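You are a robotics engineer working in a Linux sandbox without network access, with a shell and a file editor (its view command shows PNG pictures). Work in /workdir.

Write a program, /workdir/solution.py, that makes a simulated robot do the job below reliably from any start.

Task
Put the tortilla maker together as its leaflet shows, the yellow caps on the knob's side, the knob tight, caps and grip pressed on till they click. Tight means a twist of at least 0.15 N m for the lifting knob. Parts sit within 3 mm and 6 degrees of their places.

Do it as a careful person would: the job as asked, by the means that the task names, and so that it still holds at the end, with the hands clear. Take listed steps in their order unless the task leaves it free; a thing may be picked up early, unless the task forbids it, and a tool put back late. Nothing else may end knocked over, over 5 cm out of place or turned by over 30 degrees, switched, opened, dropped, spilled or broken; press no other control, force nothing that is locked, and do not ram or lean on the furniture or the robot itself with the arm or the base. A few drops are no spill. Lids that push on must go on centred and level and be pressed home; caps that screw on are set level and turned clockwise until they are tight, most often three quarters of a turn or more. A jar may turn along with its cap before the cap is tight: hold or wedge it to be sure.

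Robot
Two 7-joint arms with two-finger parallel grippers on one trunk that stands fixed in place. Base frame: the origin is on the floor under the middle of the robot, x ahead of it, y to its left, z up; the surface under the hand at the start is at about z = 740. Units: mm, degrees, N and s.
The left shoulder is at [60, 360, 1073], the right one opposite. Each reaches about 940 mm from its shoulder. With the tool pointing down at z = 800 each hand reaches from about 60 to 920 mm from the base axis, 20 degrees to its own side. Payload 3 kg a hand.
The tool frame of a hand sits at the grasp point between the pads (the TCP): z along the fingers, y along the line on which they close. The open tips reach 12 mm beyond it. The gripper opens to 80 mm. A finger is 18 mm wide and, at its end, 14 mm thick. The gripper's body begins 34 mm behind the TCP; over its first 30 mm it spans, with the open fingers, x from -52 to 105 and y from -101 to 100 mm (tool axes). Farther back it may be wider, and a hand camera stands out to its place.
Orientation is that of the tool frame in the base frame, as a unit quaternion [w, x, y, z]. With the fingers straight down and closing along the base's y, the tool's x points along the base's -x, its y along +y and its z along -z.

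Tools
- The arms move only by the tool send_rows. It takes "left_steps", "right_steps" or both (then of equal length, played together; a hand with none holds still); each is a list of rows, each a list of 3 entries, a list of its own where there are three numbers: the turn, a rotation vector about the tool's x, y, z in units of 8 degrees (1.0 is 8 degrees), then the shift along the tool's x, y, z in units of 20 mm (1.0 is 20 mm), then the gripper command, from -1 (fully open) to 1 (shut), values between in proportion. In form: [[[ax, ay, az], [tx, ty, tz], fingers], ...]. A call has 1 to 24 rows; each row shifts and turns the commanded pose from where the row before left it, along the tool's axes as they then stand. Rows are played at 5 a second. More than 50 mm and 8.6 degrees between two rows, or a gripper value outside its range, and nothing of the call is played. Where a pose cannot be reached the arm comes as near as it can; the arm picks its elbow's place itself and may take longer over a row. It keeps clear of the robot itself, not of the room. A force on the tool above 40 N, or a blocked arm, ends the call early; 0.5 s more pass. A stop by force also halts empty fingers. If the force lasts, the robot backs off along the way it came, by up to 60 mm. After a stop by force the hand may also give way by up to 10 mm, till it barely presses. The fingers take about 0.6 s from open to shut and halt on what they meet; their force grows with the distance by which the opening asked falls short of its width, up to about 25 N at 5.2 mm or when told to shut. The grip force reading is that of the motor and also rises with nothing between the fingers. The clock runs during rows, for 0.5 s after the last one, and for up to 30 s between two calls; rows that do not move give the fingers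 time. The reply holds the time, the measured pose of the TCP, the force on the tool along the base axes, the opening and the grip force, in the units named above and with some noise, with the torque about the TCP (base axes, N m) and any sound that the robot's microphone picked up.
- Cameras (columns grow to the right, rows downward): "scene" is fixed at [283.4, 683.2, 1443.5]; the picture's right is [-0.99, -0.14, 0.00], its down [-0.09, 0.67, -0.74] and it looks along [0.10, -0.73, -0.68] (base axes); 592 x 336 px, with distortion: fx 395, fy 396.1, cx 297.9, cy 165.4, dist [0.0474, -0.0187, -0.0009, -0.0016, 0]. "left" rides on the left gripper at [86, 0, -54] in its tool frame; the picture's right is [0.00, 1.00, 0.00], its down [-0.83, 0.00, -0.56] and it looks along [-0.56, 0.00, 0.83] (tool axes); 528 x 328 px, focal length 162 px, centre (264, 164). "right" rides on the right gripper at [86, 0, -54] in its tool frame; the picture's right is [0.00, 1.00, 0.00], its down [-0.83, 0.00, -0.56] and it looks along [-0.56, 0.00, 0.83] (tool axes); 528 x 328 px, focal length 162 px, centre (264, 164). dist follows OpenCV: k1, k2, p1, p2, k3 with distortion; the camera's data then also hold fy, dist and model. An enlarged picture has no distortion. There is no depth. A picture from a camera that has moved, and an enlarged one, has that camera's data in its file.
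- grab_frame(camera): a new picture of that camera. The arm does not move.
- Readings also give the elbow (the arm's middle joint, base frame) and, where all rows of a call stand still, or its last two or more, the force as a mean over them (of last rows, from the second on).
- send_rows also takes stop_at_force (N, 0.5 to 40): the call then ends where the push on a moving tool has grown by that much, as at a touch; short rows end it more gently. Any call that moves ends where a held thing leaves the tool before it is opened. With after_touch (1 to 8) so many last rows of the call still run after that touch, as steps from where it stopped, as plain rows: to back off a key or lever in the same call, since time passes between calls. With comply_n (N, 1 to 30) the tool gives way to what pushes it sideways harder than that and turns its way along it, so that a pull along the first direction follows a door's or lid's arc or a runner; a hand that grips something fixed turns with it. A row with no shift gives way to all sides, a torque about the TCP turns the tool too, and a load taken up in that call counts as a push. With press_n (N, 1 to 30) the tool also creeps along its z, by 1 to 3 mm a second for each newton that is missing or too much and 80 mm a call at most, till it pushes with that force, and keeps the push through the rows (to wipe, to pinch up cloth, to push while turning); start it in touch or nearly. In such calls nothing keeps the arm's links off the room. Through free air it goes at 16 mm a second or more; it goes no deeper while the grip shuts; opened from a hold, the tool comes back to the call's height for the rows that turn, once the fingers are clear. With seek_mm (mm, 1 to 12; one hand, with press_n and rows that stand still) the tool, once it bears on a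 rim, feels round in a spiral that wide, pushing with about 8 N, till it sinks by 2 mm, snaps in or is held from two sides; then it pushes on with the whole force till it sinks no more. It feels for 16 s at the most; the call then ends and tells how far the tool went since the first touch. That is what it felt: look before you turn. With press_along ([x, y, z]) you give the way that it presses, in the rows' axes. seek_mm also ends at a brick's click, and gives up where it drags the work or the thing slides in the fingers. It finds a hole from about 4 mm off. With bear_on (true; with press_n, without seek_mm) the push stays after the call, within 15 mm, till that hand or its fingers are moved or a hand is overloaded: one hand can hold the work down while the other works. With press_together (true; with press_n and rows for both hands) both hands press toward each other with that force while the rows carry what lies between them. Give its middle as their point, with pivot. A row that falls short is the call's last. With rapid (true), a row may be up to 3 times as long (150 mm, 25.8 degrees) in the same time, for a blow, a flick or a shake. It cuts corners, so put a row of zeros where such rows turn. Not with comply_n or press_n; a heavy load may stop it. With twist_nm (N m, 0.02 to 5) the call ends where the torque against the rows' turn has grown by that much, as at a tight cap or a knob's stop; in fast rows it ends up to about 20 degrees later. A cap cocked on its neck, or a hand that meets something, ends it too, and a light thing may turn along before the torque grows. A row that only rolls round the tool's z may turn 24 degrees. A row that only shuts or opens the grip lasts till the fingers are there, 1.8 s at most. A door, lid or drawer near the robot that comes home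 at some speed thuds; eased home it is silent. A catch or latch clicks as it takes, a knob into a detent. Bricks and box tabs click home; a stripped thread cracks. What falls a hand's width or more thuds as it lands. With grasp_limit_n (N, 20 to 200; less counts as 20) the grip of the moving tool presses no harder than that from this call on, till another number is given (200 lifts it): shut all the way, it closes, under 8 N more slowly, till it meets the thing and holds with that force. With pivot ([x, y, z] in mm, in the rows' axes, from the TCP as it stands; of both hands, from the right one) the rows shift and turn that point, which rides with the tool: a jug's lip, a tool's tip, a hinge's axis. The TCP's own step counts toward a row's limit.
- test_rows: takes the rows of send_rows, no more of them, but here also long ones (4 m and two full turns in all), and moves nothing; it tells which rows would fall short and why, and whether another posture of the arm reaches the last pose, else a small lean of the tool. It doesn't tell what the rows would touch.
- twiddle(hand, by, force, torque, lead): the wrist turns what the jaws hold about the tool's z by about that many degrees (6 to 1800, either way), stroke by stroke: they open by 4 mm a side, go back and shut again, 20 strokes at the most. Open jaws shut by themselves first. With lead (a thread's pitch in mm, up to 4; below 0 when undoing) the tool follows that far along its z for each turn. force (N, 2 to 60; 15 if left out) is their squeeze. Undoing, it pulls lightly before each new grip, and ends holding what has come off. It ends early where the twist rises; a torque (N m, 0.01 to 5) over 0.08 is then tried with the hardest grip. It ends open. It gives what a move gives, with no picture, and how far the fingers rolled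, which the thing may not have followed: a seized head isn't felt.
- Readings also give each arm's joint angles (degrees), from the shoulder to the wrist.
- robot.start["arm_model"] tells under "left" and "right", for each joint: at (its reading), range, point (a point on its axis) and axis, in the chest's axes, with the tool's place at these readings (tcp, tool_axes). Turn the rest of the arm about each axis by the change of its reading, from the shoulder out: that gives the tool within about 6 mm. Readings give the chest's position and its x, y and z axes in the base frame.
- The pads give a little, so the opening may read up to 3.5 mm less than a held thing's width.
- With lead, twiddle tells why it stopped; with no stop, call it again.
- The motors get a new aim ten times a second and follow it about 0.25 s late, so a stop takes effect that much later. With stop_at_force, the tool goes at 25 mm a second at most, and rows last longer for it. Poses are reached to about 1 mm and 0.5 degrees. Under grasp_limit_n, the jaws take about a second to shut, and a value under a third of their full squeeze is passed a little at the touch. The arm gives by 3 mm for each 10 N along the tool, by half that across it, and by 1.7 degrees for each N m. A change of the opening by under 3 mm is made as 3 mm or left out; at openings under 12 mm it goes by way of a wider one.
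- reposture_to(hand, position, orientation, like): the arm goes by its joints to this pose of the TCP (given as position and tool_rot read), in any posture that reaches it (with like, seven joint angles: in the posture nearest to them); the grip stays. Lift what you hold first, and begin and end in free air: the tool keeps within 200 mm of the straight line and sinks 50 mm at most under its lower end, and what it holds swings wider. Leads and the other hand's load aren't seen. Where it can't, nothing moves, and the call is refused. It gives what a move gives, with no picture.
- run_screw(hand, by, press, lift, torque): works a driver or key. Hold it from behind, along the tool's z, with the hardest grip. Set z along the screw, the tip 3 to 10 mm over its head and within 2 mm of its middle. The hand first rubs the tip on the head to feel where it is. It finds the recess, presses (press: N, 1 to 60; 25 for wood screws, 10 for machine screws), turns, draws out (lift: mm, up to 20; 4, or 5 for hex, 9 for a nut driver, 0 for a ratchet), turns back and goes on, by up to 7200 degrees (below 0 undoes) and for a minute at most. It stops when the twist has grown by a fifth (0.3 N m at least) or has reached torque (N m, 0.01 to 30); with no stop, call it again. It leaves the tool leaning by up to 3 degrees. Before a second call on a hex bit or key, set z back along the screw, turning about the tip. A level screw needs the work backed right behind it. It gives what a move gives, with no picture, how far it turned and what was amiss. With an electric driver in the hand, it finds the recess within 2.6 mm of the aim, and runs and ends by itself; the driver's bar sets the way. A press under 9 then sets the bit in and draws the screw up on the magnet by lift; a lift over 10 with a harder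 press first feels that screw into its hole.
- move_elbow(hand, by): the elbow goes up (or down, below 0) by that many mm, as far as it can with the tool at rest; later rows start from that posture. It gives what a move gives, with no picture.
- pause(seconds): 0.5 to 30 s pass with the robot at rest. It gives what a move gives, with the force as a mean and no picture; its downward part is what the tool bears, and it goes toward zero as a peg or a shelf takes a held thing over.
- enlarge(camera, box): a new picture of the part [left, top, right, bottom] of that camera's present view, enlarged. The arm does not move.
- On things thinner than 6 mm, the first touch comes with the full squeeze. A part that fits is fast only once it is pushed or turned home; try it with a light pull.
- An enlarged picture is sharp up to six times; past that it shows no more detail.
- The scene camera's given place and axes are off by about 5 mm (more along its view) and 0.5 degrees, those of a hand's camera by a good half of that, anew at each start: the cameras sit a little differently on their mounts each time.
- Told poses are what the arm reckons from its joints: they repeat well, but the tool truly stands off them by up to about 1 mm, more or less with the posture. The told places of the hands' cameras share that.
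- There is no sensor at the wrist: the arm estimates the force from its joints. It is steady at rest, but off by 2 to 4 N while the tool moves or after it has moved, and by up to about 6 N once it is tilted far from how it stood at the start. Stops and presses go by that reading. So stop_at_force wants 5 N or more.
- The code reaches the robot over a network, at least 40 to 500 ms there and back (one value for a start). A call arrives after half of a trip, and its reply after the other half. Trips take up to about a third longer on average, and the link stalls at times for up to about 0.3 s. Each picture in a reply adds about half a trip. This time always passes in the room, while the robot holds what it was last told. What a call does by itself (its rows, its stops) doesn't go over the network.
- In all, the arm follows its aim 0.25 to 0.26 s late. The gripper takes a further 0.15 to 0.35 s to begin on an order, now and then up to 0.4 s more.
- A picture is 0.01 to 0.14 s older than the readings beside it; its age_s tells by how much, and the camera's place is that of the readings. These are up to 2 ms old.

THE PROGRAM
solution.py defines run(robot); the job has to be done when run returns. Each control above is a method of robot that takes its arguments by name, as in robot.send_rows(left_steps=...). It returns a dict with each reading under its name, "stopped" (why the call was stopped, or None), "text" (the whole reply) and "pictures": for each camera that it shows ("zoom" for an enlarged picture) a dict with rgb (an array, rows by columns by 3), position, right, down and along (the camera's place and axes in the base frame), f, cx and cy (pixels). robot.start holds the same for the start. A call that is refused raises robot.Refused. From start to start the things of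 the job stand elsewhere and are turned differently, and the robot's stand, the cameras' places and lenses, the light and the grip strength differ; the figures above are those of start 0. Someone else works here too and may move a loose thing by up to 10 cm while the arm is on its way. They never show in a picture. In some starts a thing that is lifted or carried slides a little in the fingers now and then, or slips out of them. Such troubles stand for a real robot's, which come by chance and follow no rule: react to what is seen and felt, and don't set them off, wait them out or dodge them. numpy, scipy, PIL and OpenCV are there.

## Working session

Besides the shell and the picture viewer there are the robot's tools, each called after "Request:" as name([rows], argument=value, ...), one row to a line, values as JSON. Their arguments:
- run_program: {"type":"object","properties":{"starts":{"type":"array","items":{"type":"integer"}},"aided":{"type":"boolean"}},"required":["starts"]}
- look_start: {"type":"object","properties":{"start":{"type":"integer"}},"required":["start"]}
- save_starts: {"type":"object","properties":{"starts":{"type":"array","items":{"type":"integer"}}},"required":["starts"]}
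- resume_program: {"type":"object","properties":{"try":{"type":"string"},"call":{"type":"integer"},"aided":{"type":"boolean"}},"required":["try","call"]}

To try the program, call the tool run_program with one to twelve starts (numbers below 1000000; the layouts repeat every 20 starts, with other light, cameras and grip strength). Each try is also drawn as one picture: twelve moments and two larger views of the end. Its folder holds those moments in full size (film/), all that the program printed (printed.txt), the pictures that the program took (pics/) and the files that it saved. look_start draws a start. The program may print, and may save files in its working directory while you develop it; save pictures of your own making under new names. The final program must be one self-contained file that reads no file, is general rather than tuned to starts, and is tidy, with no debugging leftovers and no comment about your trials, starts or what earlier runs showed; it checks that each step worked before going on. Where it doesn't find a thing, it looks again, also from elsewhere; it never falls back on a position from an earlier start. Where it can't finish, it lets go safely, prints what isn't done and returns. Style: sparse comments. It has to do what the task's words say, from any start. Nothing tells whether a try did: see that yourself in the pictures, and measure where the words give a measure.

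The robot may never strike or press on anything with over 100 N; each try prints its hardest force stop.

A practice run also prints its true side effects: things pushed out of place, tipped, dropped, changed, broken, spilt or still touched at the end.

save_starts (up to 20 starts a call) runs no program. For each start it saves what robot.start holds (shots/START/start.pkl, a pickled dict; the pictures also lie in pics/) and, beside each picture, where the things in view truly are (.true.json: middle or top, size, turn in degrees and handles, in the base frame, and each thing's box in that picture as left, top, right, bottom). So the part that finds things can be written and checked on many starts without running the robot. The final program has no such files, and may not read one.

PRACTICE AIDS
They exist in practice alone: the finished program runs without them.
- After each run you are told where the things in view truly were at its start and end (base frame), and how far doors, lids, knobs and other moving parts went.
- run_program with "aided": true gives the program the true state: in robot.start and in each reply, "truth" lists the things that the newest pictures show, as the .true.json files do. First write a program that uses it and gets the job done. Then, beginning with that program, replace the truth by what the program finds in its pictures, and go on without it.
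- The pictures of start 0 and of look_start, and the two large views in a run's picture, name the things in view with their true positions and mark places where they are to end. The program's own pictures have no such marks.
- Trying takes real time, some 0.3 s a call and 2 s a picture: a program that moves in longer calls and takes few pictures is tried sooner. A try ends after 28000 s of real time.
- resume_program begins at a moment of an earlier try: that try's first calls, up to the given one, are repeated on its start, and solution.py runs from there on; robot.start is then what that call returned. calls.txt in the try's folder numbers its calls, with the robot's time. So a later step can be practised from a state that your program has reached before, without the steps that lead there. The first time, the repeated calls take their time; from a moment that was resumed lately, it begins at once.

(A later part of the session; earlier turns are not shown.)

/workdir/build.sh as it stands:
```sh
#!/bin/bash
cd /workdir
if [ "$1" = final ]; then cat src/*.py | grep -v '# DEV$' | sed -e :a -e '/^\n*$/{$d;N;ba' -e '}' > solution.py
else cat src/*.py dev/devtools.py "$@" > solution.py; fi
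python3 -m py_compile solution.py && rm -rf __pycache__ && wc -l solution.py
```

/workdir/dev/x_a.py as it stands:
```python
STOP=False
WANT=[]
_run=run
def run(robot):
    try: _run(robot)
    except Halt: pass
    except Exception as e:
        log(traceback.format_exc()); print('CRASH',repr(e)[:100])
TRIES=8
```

```bash
cd /workdir && cat src/a_geom.py; sed -n 100,148p src/c_parts.py; sed -n 175,324p src/f_arm.py
```

```text
"""Assembles the tortilla maker with two arms, guided by the hand cameras and by touch."""
import dataclasses
import functools
import itertools

import cv2
import numpy as np
from scipy.spatial.transform import Rotation

TABLE = 740.0
X, Y, Z = np.eye(3)
HANDS = ("left", "right")
SIDE = {"left": 1, "right": -1}
OTHER = {"left": "right", "right": "left"}


class Failed(Exception):
    """A step did not work."""


# ---------------------------------------------------------------- poses

def shift(*p):
    T = np.eye(4)
    T[:3, 3] = p[0] if len(p) == 1 else p
    return T


def turn(axis, degrees):
    T = np.eye(4)
    T[:3, :3] = cv2.Rodrigues(np.radians(degrees) * np.asarray(axis, float))[0]
    return T


def frame(origin, axes):
    T = shift(origin)
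    T[:3, :3] = Rotation.from_matrix(np.transpose(axes)).as_matrix()
    return T


def motion(v):
    """Pose from three shifts (mm) and a rotation vector (degrees)."""
    T = turn(v[3:6], 1.0)
    T[:3, 3] = v[:3]
    return T


def inv(T):
    return np.linalg.inv(T)


def apply(T, points):
    return np.asarray(points, float) @ T[:3, :3].T + T[:3, 3]


def unit(v):
    return v / np.maximum(np.linalg.norm(v, axis=-1, keepdims=True), 1e-9)


def rotvec(T):
    return Rotation.from_matrix(T[:3, :3]).as_rotvec(degrees=True)


def angle(A, B):
    return float(np.degrees(np.arccos(np.clip((np.sum(A[:3, :3] * B[:3, :3]) - 1) / 2, -1, 1))))


def distance(A, B):
    return float(np.linalg.norm(A[:3, 3] - B[:3, 3]))


def heading(v):
    return float(np.degrees(np.arctan2(v[1], v[0])))


def lean(a, b):
    return float(np.degrees(np.arccos(np.clip(unit(a) @ unit(b), -1, 1))))


def pinch(point, yaw=0.0, pitch=0.0):
    """A tool pose with the fingers down. The camera faces yaw; pitch raises it."""
    return shift(point) @ turn(Z, yaw) @ turn(Y, 180 + pitch)


def backed(T, way):
    return T @ shift(0, 0, -way)


def raised(T, height):
    return shift(0, 0, height) @ T


def between(A, B, count):
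    twist, way = rotvec(inv(A) @ B), B[:3, 3] - A[:3, 3]
    return [shift(way * k / count) @ A @ turn(twist, k / count) for k in range(1, count + 1)]


    "knob": Shape(1.5).rod((0, 0, 0), Z, 10, 9.9, (True, False)).rod((0, 0, 14), Z, 10, 14).circle((0, 0, 28), Z, 9, weight=0.3),
}
ON_REST = [("grip", shift(-30, 39, 19))] + [(kind, shift(x, y, 15)) for kind, x in (("pin", -90), ("cap", 43)) for y in (-43, -3)]
SHAPES["rest"] = rest_shape()
ROUND = {"pin": X, "cap": X, "grip": X, "knob": Z}


def twins(kind):
    """The turns after which a part looks as before."""
    if kind == "lever":
        return [np.eye(4), shift(0, 0, 22) @ turn(Y, 180)]
    return [np.eye(4), turn(Z, 180)] if kind in ("short post", "tall post", "holder") else [np.eye(4)]


class Thing:
    def __init__(self, kind, pose, shape=None):
        self.kind = kind
        self.pose = pose
        self.shape = shape or SHAPES[kind]
        self.seated = False

    @property
    def middle(self):
        return apply(self.pose, self.shape.middle)

    @property
    def points(self):
        return apply(self.pose, self.shape.skin)

    @property
    def pieces(self):
        return [apply(self.pose, points) for points in self.shape.pieces]

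    @property
    def solids(self):
        return self.shape.placed(self.pose)

    def is_within(self, reach, point):
        local = (point - self.pose[:3, 3]) @ self.pose[:3, :3]
        return max(*(self.shape.lo - local), *(local - self.shape.hi)) < reach

    def clearance(self, points, radii=0.0, cap=40.0):
        local = apply(inv(self.pose), points)
        radii = np.broadcast_to(radii, len(local))
        outside = functools.reduce(np.maximum, np.maximum(self.shape.lo - local, local - self.shape.hi).T)
        near = outside - radii < cap
        return float((clearances(local[near], self.shape.solids) - radii[near]).min(initial=cap)) if near.any() else cap


        return min((np.linalg.norm(a[:, None] - b, axis=2) - ra[:, None] - rb).min(), tools[0].clearance(b, rb),
                   tools[1].clearance(a, ra), tools[0].clearance(tools[1].points[::3]))

    def is_free(self, q0, q1, margin=14):
        """Whether the way between two postures, by the joints or straight, is clear. The links need no more room than they have now."""
        count = int(np.ceil(np.abs(q1 - q0).max() / 2.5)) + 1
        straight = np.linspace(*(self.chain.forward(q)[0][:3, 3] for q in (q0, q1)), count)
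        needed = np.minimum(self.link_room(self.read("joint angles")) - 5, margin)
        for q, point in zip(np.linspace(q0, q1, count), straight):
            swung = self.chain.forward(q)[0]
            for T in (swung, shift(point - swung[:3, 3]) @ swung):
                if self.room(T) < margin or self.held and self.world.clearance(apply(T @ self.hold, self.held.shape.skin)) < margin:
                    return False
            if (self.link_room(q) < needed).any():
                return False
        return True

    def lifted(self, T, height):
        """A pose above T, drawn away from the shoulder, the wall and the table's edge where they are close."""
        out = (T[:3, 3] - self.chain.shoulder) * (1, 1, 0)
        way = unit(out) * np.clip(370 - np.linalg.norm(out), 0, height) + height * Z
        if self.world.area is not None:
            inward = np.clip(self.world.area[0] + (90, 110) - T[:2, 3], 0, (2 * height, height / 2))
            way[:2] = max(way[0], inward[0]), way[1] + inward[1]
        return shift(way) @ T

    def perches(self, T, q):
        """The poses in free air that a straight move reaches from T, with their distances and postures."""
        def reached(pose, margin):
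            there = self.chain.solve(pose, q)[0]
            free = there is not None and self.is_free(there, there) and self.is_free(q, there, margin)
            return [(distance(pose, T), pose, there)] if free else []

        found = [(0, T, q)] if self.is_free(q, q) else []
        for height in (25, 50, 80, 120, 170, 230):
            found += reached(self.lifted(T, height), 3) or reached(raised(T, height), -np.inf)
        for x, size in itertools.product((-1, 1), (25, 50)) if not self.other.is_parked else ():
            found += reached(shift(x * size, SIDE[self.side] * size, size) @ T, 3)
        return found

    def route(self, T):
        """The pose to rise to, the postures to swing through, and the pose from which to come down to T."""
        goal = self.chain.solve(T)[0]
        if goal is None:
            raise Failed(f"a place is out of the {self.side} arm's reach")
        aside = lambda q, x, y: [self.chain.solve(shift(x, y * SIDE[self.side], 0) @ self.chain.forward(q)[0], q)[0]]
        detours = (lambda a, b: [], lambda a, b: aside((a + b) / 2, -80, 0), lambda a, b: aside(b, -30, 150),
                   lambda a, b: aside(a, -30, 150), lambda a, b: [np.r_[self.home_joints[:6], (a[6] + b[6]) / 2]])
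        starts = self.perches(self.aim, self.read("joint angles"))
        if not starts:
            return self.lifted(self.aim, 40), None, None
        options = itertools.product(range(len(detours)), starts, self.perches(T, goal))
        length = lambda k, start, end: 25 * k * (k + 2) + start[0] + end[0] + max(start[0], end[0])
        for k, (up, first, a), (down, last, b) in sorted(options, key=lambda option: length(*option)):
            stops = detours[k](a, b) + [b]
            if stops[0] is not None and all(self.is_free(*leg) for leg in zip([a] + stops, stops)):
                log("route", self.side, k, up, down, self.held and self.held.kind) if k or up + down > 170 else None  # DEV
                return first, stops, last
        raise Failed(f"no free way for the {self.side} arm")

    def travel(self, T):
        for _ in range(4):
            first, stops, last = self.route(T)
            if first is self.aim:
                break
            self.go(first)
        else:
            raise Failed(f"no free way for the {self.side} arm")
        for q in stops[:-1]:
            self.swing(self.chain.forward(q)[0], q)
        self.swing(last, stops[-1])
        if last is not T:
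            self.go(T, 100)

    def swing(self, T, q):
        quaternion = np.roll(Rotation.from_matrix(T[:3, :3]).as_quat(), 1)
        try:
            stopped = self.world.call("reposture_to", hand=self.side, position=T[:3, 3].tolist(),
                                      orientation=quaternion.tolist(), like=q.tolist())["stopped"]
        except self.world.robot.Refused:
            now, start, path = self.read("joint angles"), self.aim, []
            for pose in [self.chain.forward(p)[0] for p in np.linspace(now, q, 12)[1:-1]] + [T]:
                path += self.path(pose, 150)
                self.aim = pose
            self.aim = start
            stopped = self.world.play({self: path})
        self.aim = T
        if stopped or distance(self.pose, T) > 8 or angle(self.pose, T) > 4:
            self.aim = self.pose
            raise Failed(f"the {self.side} arm did not arrive ({stopped})")

    def park(self):
        if not self.is_parked:
            self.travel(self.home)

    def picture(self, points=None, box=None):
        """The camera's picture, enlarged to a box or to what holds the points (tool frame)."""
        size = np.array(self.wide["rgb"].shape[1::-1])
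        if box is None:
            uv = np.clip(View(self.wide, self.mount).project(points), 0, size)
            half = size / 2 * np.clip(((np.ptp(uv, axis=0) + 12) / size).max(), 1 / 6, 1)
            middle = np.clip((uv.min(0) + uv.max(0)) / 2, half, size - half)
            box = np.r_[middle - half, middle + half] / np.tile(size, 2)
        pixels = [int(round(v)) for v in np.tile(size, 2) * box]
        return self.world.robot.enlarge(camera=self.side, box=pixels)["pictures"]["zoom"]

    def look(self, points=None, box=None):
        """A view of the points (base frame), or of a share of the whole picture."""
        picture = self.picture(None if points is None else apply(inv(self.pose), points), box)
        tool = told_pose(picture) @ inv(self.told_mount)
        view = View(picture, tool @ self.mount, Thing("hand", tool, hand_shape(round(self.gap))))
        view.tint = self.tint
        return view

    def calibrate(self):
        """Finds where the camera truly sits on the hand, from the finger pads at two openings."""
        self.mount, self.pad_shots = self.told_mount, []
        for opening in (80, 26):
            self.fingers(opening)
            pads = pad_shape(self.gap)
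            if not self.pad_shots:
                view = View(self.picture([(0, -70, -15), (0, 70, 25)]), self.mount)
                moves = moves_about(self.mount, span(8, 1), span(8, 1), span(15, 1.5), 0, 0, 0)
                found = fit([view], pads, moves[np.argmax(sweep([view], pads, np.eye(4), moves, 0.6))],
                            (3, 3, 3, 0, 0, 1), (1.5, 1, 0.5), axes=self.mount)[0]
                self.mount = inv(found) @ self.mount
            halves = np.array_split(pads.edges[:, :3], 2)
            self.pad_shots += [(View(self.picture(half), self.mount), pads) for half in halves]
        self.fit_mount()

    def fit_mount(self, views=(), thing=None):
        """Fits the camera's place to the pads, and its aim to views of one thing from several sides."""
        shots = self.pad_shots + [(view, thing.shape) for view in views]

        def placed(view, v):
            in_tool = inv(view.hand.pose) @ thing.pose @ motion(v[6:]) if view.hand else np.eye(4)
            return view.pose @ inv(self.mount @ motion(v)) @ in_tool

        x, sigma = np.zeros(12), np.array([3, 3, 3, 0.5, 0.5, 0.5, 9, 9, 9, 0.01, 0.01, 3])
        for reach in (1.2, 0.8, 0.5, 0.3, 0.25):
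            traces = [{**t, "weight": t["weight"] * (0.1 if view.hand else 1)} for view, shape in shots
                      for t in trace_all([view], shape, placed(view, x), reach * (5 if view.hand else 1))]
            x = robust_step(lambda v: np.concatenate([misses([t], placed(t["view"], v)) for t in traces]), x, sigma, traces)
        score = np.mean([support([view], pads, placed(view, x), tolerance=0.2) for view, pads in self.pad_shots])
        log("mount", self.side, x, score, thing and (thing.pose @ motion(x[6:]))[:3, 3], [round(support([v], thing.shape, placed(v, x)), 2) for v in views])  # DEV
        if score < 0.6:
            raise Failed(f"the {self.side} camera does not show its fingers")
        self.mount = self.mount @ motion(x)
```

```bash
cd /workdir && cat src/e_find.py src/h_plan.py
```

```text
# ---------------------------------------------------------------- finding things

def table_tint(views):
    """The table's colour: the warmer half of the brighter half of what lies on its plane."""
    spots = np.stack(np.meshgrid(span(180, 12) + 650, span(480, 12), TABLE), -1).reshape(-1, 3)
    samples = []
    for view in views:
        uv = view.project(spots)
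        u, v = uv[view.inside(uv)].round().astype(int).T
        if len(u) > 50:
            samples.append(view.chroma[v, u][view.smooth[v, u, 1] >= np.median(view.smooth[v, u, 1])])
    samples = np.vstack(samples)
    tint = np.median(samples[samples[:, 1] > np.median(samples[:, 1])], 0)
    for _ in range(3):
        tint = samples[np.linalg.norm(samples - tint, axis=1) < 0.08].mean(0)
    return tint


COLOUR = {"base": "walnut", "plate": "walnut", "lever": "walnut", "tall post": "walnut", "short post": "walnut",
          "leaflet": "white", "liner": "white", "holder": "shade", "rest": "other", "grip": "red", "knob": "red",
          "cap": "yellow", "pin": "steel"}
UPRIGHT = np.eye(4)
POST_STANCES = [UPRIGHT, turn(Y, 90), turn(X, 90), turn(X, 180)]
STANCES = {"leaflet": [turn(Y, 30)], "lever": [UPRIGHT, turn(Y, 90)], "short post": POST_STANCES, "tall post": POST_STANCES,
           "cap": [UPRIGHT, turn(Y, 90), turn(Y, -90)], "grip": [UPRIGHT, turn(Y, -90)], "knob": [UPRIGHT, turn(Y, 74), turn(Y, 180)],
           "pin": [turn(Y, 4.2)]}
LOOKALIKES = {"plate": [turn(Z, 180)], "liner": [turn(Z, a) for a in (90, 180, 270)],
              "lever": [shift(0, 7, 0) @ turn(Z, 180), shift(0, 31, 0) @ turn(Z, 180)],
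              "short post": [shift(0, 0, 66) @ turn(X, 180)], "tall post": [shift(0, 0, 90) @ turn(X, 180)],
              "cap": [shift(17.4, 0, 0) @ turn(Z, 180)], "grip": [shift(57, 0, 0) @ turn(Z, 180)]}
SPURS = {"lever": (0, 137, 11), "plate": (0, 105, 32), "liner": (86, 0, 2)}  # what tells a part's ends apart
FIXTURES = ("base", "rest", "holder", "leaflet")
FREE = (6, 6, 6, 10, 10, 10)
REGION = np.array([(150, -660), (1100, 520)])
CELL = 4


def hull(views, colour, corner, size, known=(), cell=CELL, doubt=0.02):
    """For each cell of a grid (z, x, y), the share of the views in which it has the colour."""
    hits, votes = np.zeros((2, size[2], size[0], size[1]), np.float32)
    for view in views:
        mask = view.mask(colour)
        like = [t for t in known if colour in ("vivid", "other", COLOUR.get(t.kind)) or (colour, COLOUR.get(t.kind)) == ("steel", "white")]
        explained = view.cover([p for t in like for p in t.pieces], 2)
        screened = view.cover([p for t in known for p in t.pieces], 1)
        weight = np.where(explained, 0.05, np.where(screened & ~mask, 0.3, 1.0)) * ~view.cover(view.hand.pieces[:7], 5)
        layers = np.dstack([weight * np.where(explained, 0.4, mask), weight]).astype(np.float32)
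        lens = np.array([(view.f, 0, view.centre[0]), (0, view.f, view.centre[1]), (0, 0, 1)]) @ inv(view.pose)[:3]
        for k in range(size[2]):
            to_pixels = np.c_[cell * lens[:, 1], cell * lens[:, 0], lens @ (*corner[:2], corner[2] + cell * k, 1)]
            warped = cv2.warpPerspective(layers, to_pixels, (size[1], size[0]), flags=cv2.INTER_NEAREST | cv2.WARP_INVERSE_MAP)
            hits[k] += warped[..., 0]
            votes[k] += warped[..., 1]
    return hits / (votes + doubt)


def on_floor(shape, T):
    T = T @ shift(-shape.skin.mean(0))
    return raised(T, -apply(T, shape.skin)[:, 2].min())


@functools.cache
def probes(kind, stance):
    """A stance set on the floor, and points that should and should not have the thing's colour."""
    shape = SHAPES[kind]
    T = STANCES.get(kind, [UPRIGHT])[stance]
    if kind == "leaflet":
        foot = np.outer(span(205, 10), Y) + Z
        ends = np.array([(x, y, 1) for x in range(3, 20, 2) for y in (-200, 200)])
        return raised(T, 5), np.vstack([foot + 6 * X, ends]), np.vstack([foot - 6 * X, ends * (1, 1.15, 1)])
    if kind == "rest":
        loads = [(-81, -43), (-81, -3), (52, -43), (52, -3), (-20, 39), (20, 39)]
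        gaps = [(x, y) for x in (-81, -20, 52) for y in (-23, 16, -62)] + [(85, -43), (85, -3), (-60, 39), (60, 39)]
        return T, *(np.array([(x + d, y + e, 16) for x, y in spots for d in (-4, 4) for e in (-3, 3)]) for spots in (loads, gaps))
    T = on_floor(shape, T)
    if kind == "holder":
        holes = np.array([(x + dx, dy, 21) for x in (-72, -24, 24, 72) for dx in (-4, 4) for dy in (-7, 0, 7)])
        return T, holes, np.vstack([holes + 17 * X, holes - 17 * X])
    skin, solids = apply(T, shape.skin), shape.placed(T)
    points = np.random.default_rng(0).uniform(skin.min(0) - (9, 9, 0), skin.max(0) + 9, (40000, 3))
    gap, lateral = clearances(points, solids), clearances(points * (1, 1, 0), [p[np.abs(p[:, 2]) < 0.9] for p in solids])
    return T, points[gap < -0.7][:160], points[(gap > 4) & (gap < 9) & (lateral > -10)][:160]


def alike(kind, A, B, shift_limit, turn_limit):
    shape = SHAPES[kind]
    if np.linalg.norm(apply(A, shape.middle) - apply(B, shape.middle)) > shift_limit:
        return False
    if kind in ROUND:
        return lean(A[:3, :3] @ ROUND[kind], B[:3, :3] @ ROUND[kind]) < turn_limit
    return min(angle(A @ twin, B) for twin in twins(kind)) < turn_limit


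def guesses(grid, corner, kind, levels, count):
    """The poses at which the thing best fills the coloured cells."""
    large = SHAPES[kind].is_large
    pad = 60 if large else 20
    padded = np.pad(grid, ((0, 26), (pad, pad), (pad, pad)), "edge")
    strides = np.array(padded.strides)[[1, 2, 0]] // padded.itemsize
    yaws = span(40, 2) if kind == "leaflet" else range(0, 360, 4 if large else 15)
    found = []
    for stance, level in itertools.product(range(len(STANCES.get(kind, [UPRIGHT]))), levels):
        pose, inner, outer = probes(kind, stance)
        layer = grid[min(int((level + inner[:, 2].mean()) / CELL), len(grid) - 1)]
        cells = np.argwhere(cv2.dilate(layer, None, iterations=9 if kind in ("holder", "rest") else 1) > 0.55)
        cells = cells[(cells % 2 == 0).all(1)] if large else cells
        for yaw in yaws if len(cells) else ():
            spun = shift(CELL / 2, CELL / 2, level) @ turn(Z, yaw)
            filled, spilt = (padded.ravel()[((cells + pad) @ strides[:2])[:, None] + (apply(spun, p) // CELL).astype(int) @ strides]
                             for p in (inner, outer))
            score = filled.mean(1) - 0.6 * spilt.mean(1)
            found += [(score[k], (*(corner[:2] + CELL * cells[k]), TABLE + level), yaw, pose) for k in np.argsort(-score)[:3]]
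    best = []
    for score, place, yaw, pose in sorted(found, key=lambda f: -f[0]):
        if len(best) == count or score < 0.3 or best and score < best[0][0] - 0.15:
            break
        T = shift(place) @ turn(Z, yaw) @ pose
        if not any(alike(kind, T, U, 15, 25) for _, U in best):
            best.append((score, T))
    return best


def sharpest(views, thing, count=5):
    points = thing.points
    shares = [v.inside(v.project(points)).mean() for v in views]
    showing = [v for v, share in zip(views, shares) if share > 0.4 * max(shares)]
    return sorted(showing, key=lambda v: np.linalg.norm(v.pose[:3, 3] - thing.middle) / v.f)[:count]


def screens_for(thing, known):
    return [s for t in known if t is not thing and t.kind in SHAPES and t.clearance(thing.points, cap=90) < 90 for s in t.solids]


def grounded(thing):
    """The pose set exactly level on the table or on the rest; None where the thing doesn't lie so."""
    up = max(np.vstack([thing.pose[:3, :3].T, -thing.pose[:3, :3].T]), key=lambda axis: axis[2])
    T = shift(thing.middle) @ turn(unit(np.cross(up, Z)), lean(up, Z)) @ shift(-thing.middle) @ thing.pose
    drop = min(apply(T, thing.shape.skin)[:, 2].min() - TABLE - np.array([-0.5, 5.5]), key=abs)
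    return raised(T, -drop) if lean(up, Z) < 2.5 and abs(drop) < 2.5 else None


def credit(views, shape, T, score, known):
    """The score of a pose, less where little of the thing would show or where it would lie inside another."""
    body, screens = apply(T, shape.pieces[0]), [s for t in known for s in t.solids]
    room = min([t.clearance(body) for t in known if t.kind in SHAPES] + [apply(T, shape.skin)[:, 2].min() - TABLE])
    shown = sum(len(view.outline(shape, T, screens)[0]) for view in views) / len(shape.edges)
    return score * min(1, shown / 0.4) * (room > -6)


def settle(views, thing, known):
    """Takes a rough pose to the best one near it. Returns how well that is borne out."""
    views, screens, shape = sharpest(views, thing), screens_for(thing, known), thing.shape
    slide = span(15, 3) if shape.is_large else span(6, 2)
    moves = moves_about(shift(thing.middle), slide, slide, 0, 0, 0, span(2, 2) if shape.is_large else span(14, 7))
    T = moves[np.argmax(sweep(views, shape, thing.pose, moves, 1.5, screens))] @ thing.pose
    results = [fit(views, shape, T, (6, 6, 0, 0, 0, 6), (4, 2, 1.2), screens)]
    if results[0][1] < 0.85 and thing.kind not in FIXTURES:
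        T, score = fit(views, shape, T, FREE, (6, 4, 3, 2, 1.2), screens)
        results.append((T, score - 0.04))
    thing.pose, score = max([(T, credit(views, shape, T, score, known)) for T, score in results], key=lambda r: r[1])
    return score


def tip_up(views, thing, known):
    """Like settle, for a thing that leans on another."""
    views, screens, shape, points = sharpest(views, thing), screens_for(thing, known), thing.shape, thing.points[::3]
    tilts = span(28, 4) if shape.is_large else span(42, 7)
    moves = moves_about(shift(thing.middle), span(8, 4), span(8, 4), 0, tilts, tilts, 0)
    moves[:, 2, 3] = points[:, 2].min() - (moves[:, 2, :3] @ points.T).min(1)
    best = moves[np.argsort(-sweep(views, shape, thing.pose, moves, 2, screens))[:4]]
    results = [fit(views, shape, move @ thing.pose, FREE, (6, 4, 3, 2, 1.2), screens) for move in best]
    thing.pose, score = max([(T, credit(views, shape, T, score, known)) for T, score in results], key=lambda r: r[1])
    return score - 0.04


def search(views, kind, known, area, levels=(0,)):
    """The likeliest thing of this kind in the area that is not yet known, and how sure that is."""
    corner = np.r_[area[0], TABLE + CELL / 2]
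    height = max(levels) + (100 if kind in ("tall post", "short post", "grip") else 52)
    grid = hull(views, COLOUR[kind], corner, (np.r_[area[1] - area[0], height] // CELL).astype(int).tolist(), known)

    def lacks_spur(thing):
        cell = np.roll(apply(thing.pose, SPURS.get(kind, 0 * X)) - corner, 1) / CELL
        return kind in SPURS and grid[tuple(np.clip(cell.round().astype(int), 0, np.array(grid.shape) - 1))] < 0.35

    best, top, filled = None, 0.0, 0.0
    for filling, T in guesses(grid, corner, kind, levels, 12):
        thing = Thing(kind, T)
        score = settle(views, thing, known) - 0.2 * lacks_spur(thing)
        if score + filling > top + filled:
            best, top, filled = thing, score, filling
        if top > 0.88:
            break
    poses = [best.pose @ other for other in LOOKALIKES.get(kind, []) + [UPRIGHT]] if best else []
    for refine in (settle, tip_up):
        for thing in [Thing(kind, T) for T in poses if refine is settle or top < 0.72 and kind not in FIXTURES]:
            score = refine(views, thing, known) - 0.2 * lacks_spur(thing)
            if score > top:
                best, top = thing, score
    return best, top


def table_area(views):
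    size = (np.ptp(REGION, axis=0) // CELL).tolist()
    top = hull(views, "table", np.r_[REGION[0], TABLE], size + [1])[0] > 0.5
    top = cv2.morphologyEx(top.astype(np.uint8), cv2.MORPH_OPEN, np.ones((5, 5)))
    rows = top.mean(1) > 0.25
    return np.array([REGION[0] + CELL * np.array([rows.argmax(), (top[rows].mean(0) > 0.15).argmax()]), REGION[1]])


def clutter(views, known, area, cell=12):
    """Blocks around whatever else stands on the table."""
    corner = np.r_[area[0], TABLE + cell / 2]
    grid = hull(views, "vivid", corner, (np.ptp(area, axis=0) // cell).astype(int).tolist() + [12], known, cell, 1.0) > 0.72
    points = corner + cell * np.argwhere(grid & grid[:4].any(0))[:, [1, 2, 0]]
    points = points[clearances(points, [s for t in known for s in t.solids]) > 22]
    tiles = points[:, :2] // (4 * cell)
    groups = [points[(tiles == tile).all(1)] for tile in np.unique(tiles, axis=0)]
    shape = Shape()
    for group in (g for g in groups if len(g) > 3):
        shape.block((*(group.min(0)[:2] - cell / 2), TABLE), group.max(0) + cell / 2, 24)
    return [Thing("clutter", np.eye(4), shape)] if shape.solids else []


# ---------------------------------------------------------------- choosing grasps

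# Where each part is pinched: the points, best first, the yaws of the hand with the part's width there, and the pitches.
POST_SIDES = {0: 30, 90: 20, 180: 30, 270: 20}
GRASPS = {
    "liner": ([(94.5, 0, 14)], {90: 7, 270: 7}, span(45, 15)),
    "short post": ([(0, 0, 54), (0, 0, 40), (0, 0, 27)], POST_SIDES, span(90, 15)),
    "tall post": ([(0, 0, 78), (0, 0, 56), (0, 0, 34)], POST_SIDES, span(90, 15)),
    "plate": ([(0, 3, 33), (0, -12, 33)], {90: 29.6, 270: 29.6}, span(30, 10)),
    "lever": ([(0, 5, 12), (0, -30, 12), (0, 40, 12)], {90: 30, 270: 30}, span(40, 10)),
    "pin": ([(7, 0, 0), (5, 0, 0)], {0: 18}, span(20, 10)),
    "cap": ([(12.5, 0, 0.6), (14, 0, 0.6), (5, 0, 0)], {180: 16.5}, span(60, 10)),
    "grip": ([(32, 0, 0), (44, 0, 0), (14, 0, 0)], {0: 26, 180: 26}, span(60, 15)),
    "knob": ([(0, 0, 20), (0, 0, 16)], {0: 28}, span(150, 15)),
}
# Further yaws, which only do for moving a part to a better place.
MAKESHIFTS = {"liner": {0: 29.4, 180: 29.4}, "pin": {180: 18}, "cap": {0: 16.5, 90: 17, 270: 17}, "knob": {180: 28}}
SLACK = 8  # how much wider than a part the fingers open around it


@dataclasses.dataclass
class Grasp:
    arm: Arm
    tool: np.ndarray  # in the part's frame
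    width: float
    cost: float
    makeshift: bool = False
    start: np.ndarray = None  # the part's pose when it is taken
    goal: np.ndarray = None


@dataclasses.dataclass
class Task:
    """Where a part is to go, in the frame of the base."""
    kind: str
    seats: list
    entry: np.ndarray  # from the seat to where the part is clear of it
    joint: tuple = None  # the point of the part that the camera should see
    extra: object = None  # a further cost of a grasp at its goal
    filter: object = None  # whether a grasp will do at its goal


def same_poses(thing):
    """The poses that the part can equally be said to have."""
    if thing.kind not in ROUND:
        return [max((thing.pose @ twin for twin in twins(thing.kind)), key=lambda T: round(T[2, 2], 1))]
    axis = ROUND[thing.kind]
    level = min((thing.pose @ turn(axis, a) for a in span(90, 0.5)), key=lambda T: abs(T[2, 1]))
    return [level @ turn(axis, a) for a in range(0, 360, 30)]


def all_grasps(world, kind):
    points, widths, pitches = GRASPS[kind]
    sides = {**widths, **MAKESHIFTS.get(kind, {})}
    for arm, (k, point), yaw, pitch, way in itertools.product(world.arms.values(), enumerate(points), sides, pitches, (3, 5.5, 8)):
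        endwise = kind == "cap" and yaw % 180
        if not endwise or k == pitch == 0:
            tool = backed(pinch(SHAPES[kind].middle if endwise else point, yaw, pitch), way)
            yield Grasp(arm, tool, sides[yaw], min((pitch / 30) ** 2, 5) + (way - 3) / 2.5 + 1.5 * k, yaw not in widths)


def strain(grasp, pose, ignore=()):
    """The effort of holding a part that is at this pose, and of getting to and from it."""
    T = pose @ grasp.tool
    if T[2, 2] > -0.45 or abs(T[2, 1]) > 0.55:
        return np.inf
    cost = grasp.arm.effort(T, grasp.width + SLACK, ignore)
    if np.isfinite(cost):
        cost += 0.3 * grasp.arm.effort(raised(backed(T, 25), 25), grasp.width + SLACK, ignore)
        cost += min(grasp.arm.chain.solve(grasp.arm.lifted(raised(T, 50), 60), passes=1)[1], 10)
    return cost + (lean(T[:3, 2], -Z) / 40) ** 2


def picks(world, thing, ignore=()):
    """The ways to take a part where it lies, the easiest first. Those like one that has failed count as harder."""
    options = []
    for grasp, start in itertools.product(all_grasps(world, thing.kind), same_poses(thing)):
        cost = grasp.cost + strain(grasp, start, ignore)
        if np.isfinite(cost):
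            T = start @ grasp.tool
            cost += 3 * sum(arm is grasp.arm and distance(T, U) < 30 and angle(T, U) < 25 for arm, U in world.misses)
            options.append(dataclasses.replace(grasp, cost=cost, start=start))
    return sorted(options, key=lambda g: g.cost)


def easiest(world, thing, extra=lambda grasp, pose: 0):
    """The best grasp on a part that is not lifted; a hand that is near it is preferred."""
    grasps = [g for g in picks(world, thing) if not g.makeshift]
    if grasp := cheapest(grasps, [thing.pose], lambda g, pose: distance(g.arm.aim, pose) / 100 + extra(g, g.start)):
        return grasp
    raise Failed(f"no way to take hold of the {thing.kind}")


def placing_cost(world, task, thing, grasp, goal):
    T, entry = goal @ grasp.tool, shift(world.base.pose[:3, :3] @ task.entry)
    if grasp.makeshift or lean(T[:3, 2], -Z) > 47 or task.filter and not task.filter(grasp, goal):
        return np.inf
    cost = strain(grasp, goal, [thing])
    if np.isinf(cost) or np.isinf(strain(grasp, entry @ goal, [thing])):
        return np.inf
    if task.joint is not None:
        screens = [s for t in world.assembly for s in t.solids]
        cost += 4 * hidden(apply(goal, [task.joint]), (T @ grasp.arm.mount)[:3, 3], screens)[0]
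    return cost + 8 * (lean(T[:3, 2], -Z) > 33) + (task.extra(grasp, goal) if task.extra else 0)


def cheapest(grasps, goals, price, limit=np.inf):
    best = None
    for grasp, goal in itertools.product(grasps, goals):
        if grasp.cost >= limit:
            break
        cost = grasp.cost + price(grasp, goal)
        if cost < limit:
            best, limit = dataclasses.replace(grasp, cost=cost, goal=goal), cost
    return best


def plan_placing(world, task, thing, grasps):
    return cheapest(grasps, [world.base.pose @ seat for seat in task.seats], functools.partial(placing_cost, world, task, thing))


def free_spots(world, thing):
    """Places on the bare table, the roomiest and most central first."""
    (x0, y0), (x1, _) = world.area
    spots = np.array([(x, y, TABLE + 2) for x in np.arange(x0 + 50, x1 - 150, 25) for y in np.arange(y0 + 100, 350, 25)])
    room = np.minimum(clearances(spots, [s for t in world.around([thing]) for s in t.solids]), spots[:, 0] - x0)
    room -= thing.shape.size / 2
    worth = np.minimum(room, 60) - 0.15 * np.linalg.norm(spots[:, :2] - (480, 0), axis=1)
    chosen = []
    for k in np.argsort(-worth):
        if room[k] > 12 and all(np.linalg.norm(spots[k] - spot) > 90 for spot in chosen):
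            chosen.append(spots[k])
    return [spot - 2 * Z for spot in chosen[:10]]


def landings(thing):
    """The stances in which a part can be set down, each with the tilt from which it then has to settle."""
    stances = range(3 if "post" in thing.kind else 1)
    if thing.kind not in ROUND or max(T[2, 2] for T in same_poses(thing)) > 0.95:
        return [(probes(thing.kind, stance)[0], 0) for stance in stances]
    tilts = [(0, 0), (15, 15), (-15, 15)] + ([(105, 40), (-105, 40)] if thing.kind == "knob" else [(30, 30), (-30, 30)])
    return [(on_floor(thing.shape, turn(Y, pitch)), tilt) for pitch, tilt in tilts]


def plan_stopover(world, task, thing, grasps, limit=np.inf):
    """A way to set the part down so that it can then be taken to its seat, or at least be stood up."""
    every, stances = list(all_grasps(world, thing.kind)), landings(thing)
    onward = sorted((p for g in every if task and g.cost < 3 and (p := plan_placing(world, task, thing, [g]))), key=lambda g: g.cost)
    righting = [dataclasses.replace(g, cost=40) for g in every[2::3] if lean(g.tool[:3, 2], -Z) > 38
                and lean(g.tool[:3, 2], -Z) < 63 and apply(stances[0][0] @ g.tool, hand_shape(30).skin)[:, 2].min() > 0]
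    best, price = None, lambda g, pose: strain(g, pose, [thing])
    for spot in free_spots(world, thing) if onward or not task else ():
        for (stance, tilt), yaw in itertools.product(stances, range(0, 360, 30)):
            pose = shift(spot) @ turn(Z, yaw) @ stance
            second = cheapest(onward + righting, [pose], price, limit) if task else None
            later = tilt / 4 + (second.cost if second else 80 * bool(task))
            if first := cheapest(grasps, [pose], price, limit - later):
                limit = first.cost + later
                best = dataclasses.replace(first, cost=limit)
        if best and limit < 25:
            break
    return best
```

```bash
cd /workdir && grep -l CRASH runs/0[34]*/printed.txt; echo "[]" > dev/want.txt; ./build.sh dev/x_a.py; df -h /workdir | tail -1; du -sh runs
```

```text
runs/030_start13/printed.txt
2361 solution.py
/dev/vda        252G  8.8G   73G  11% /
7.3G	runs
```

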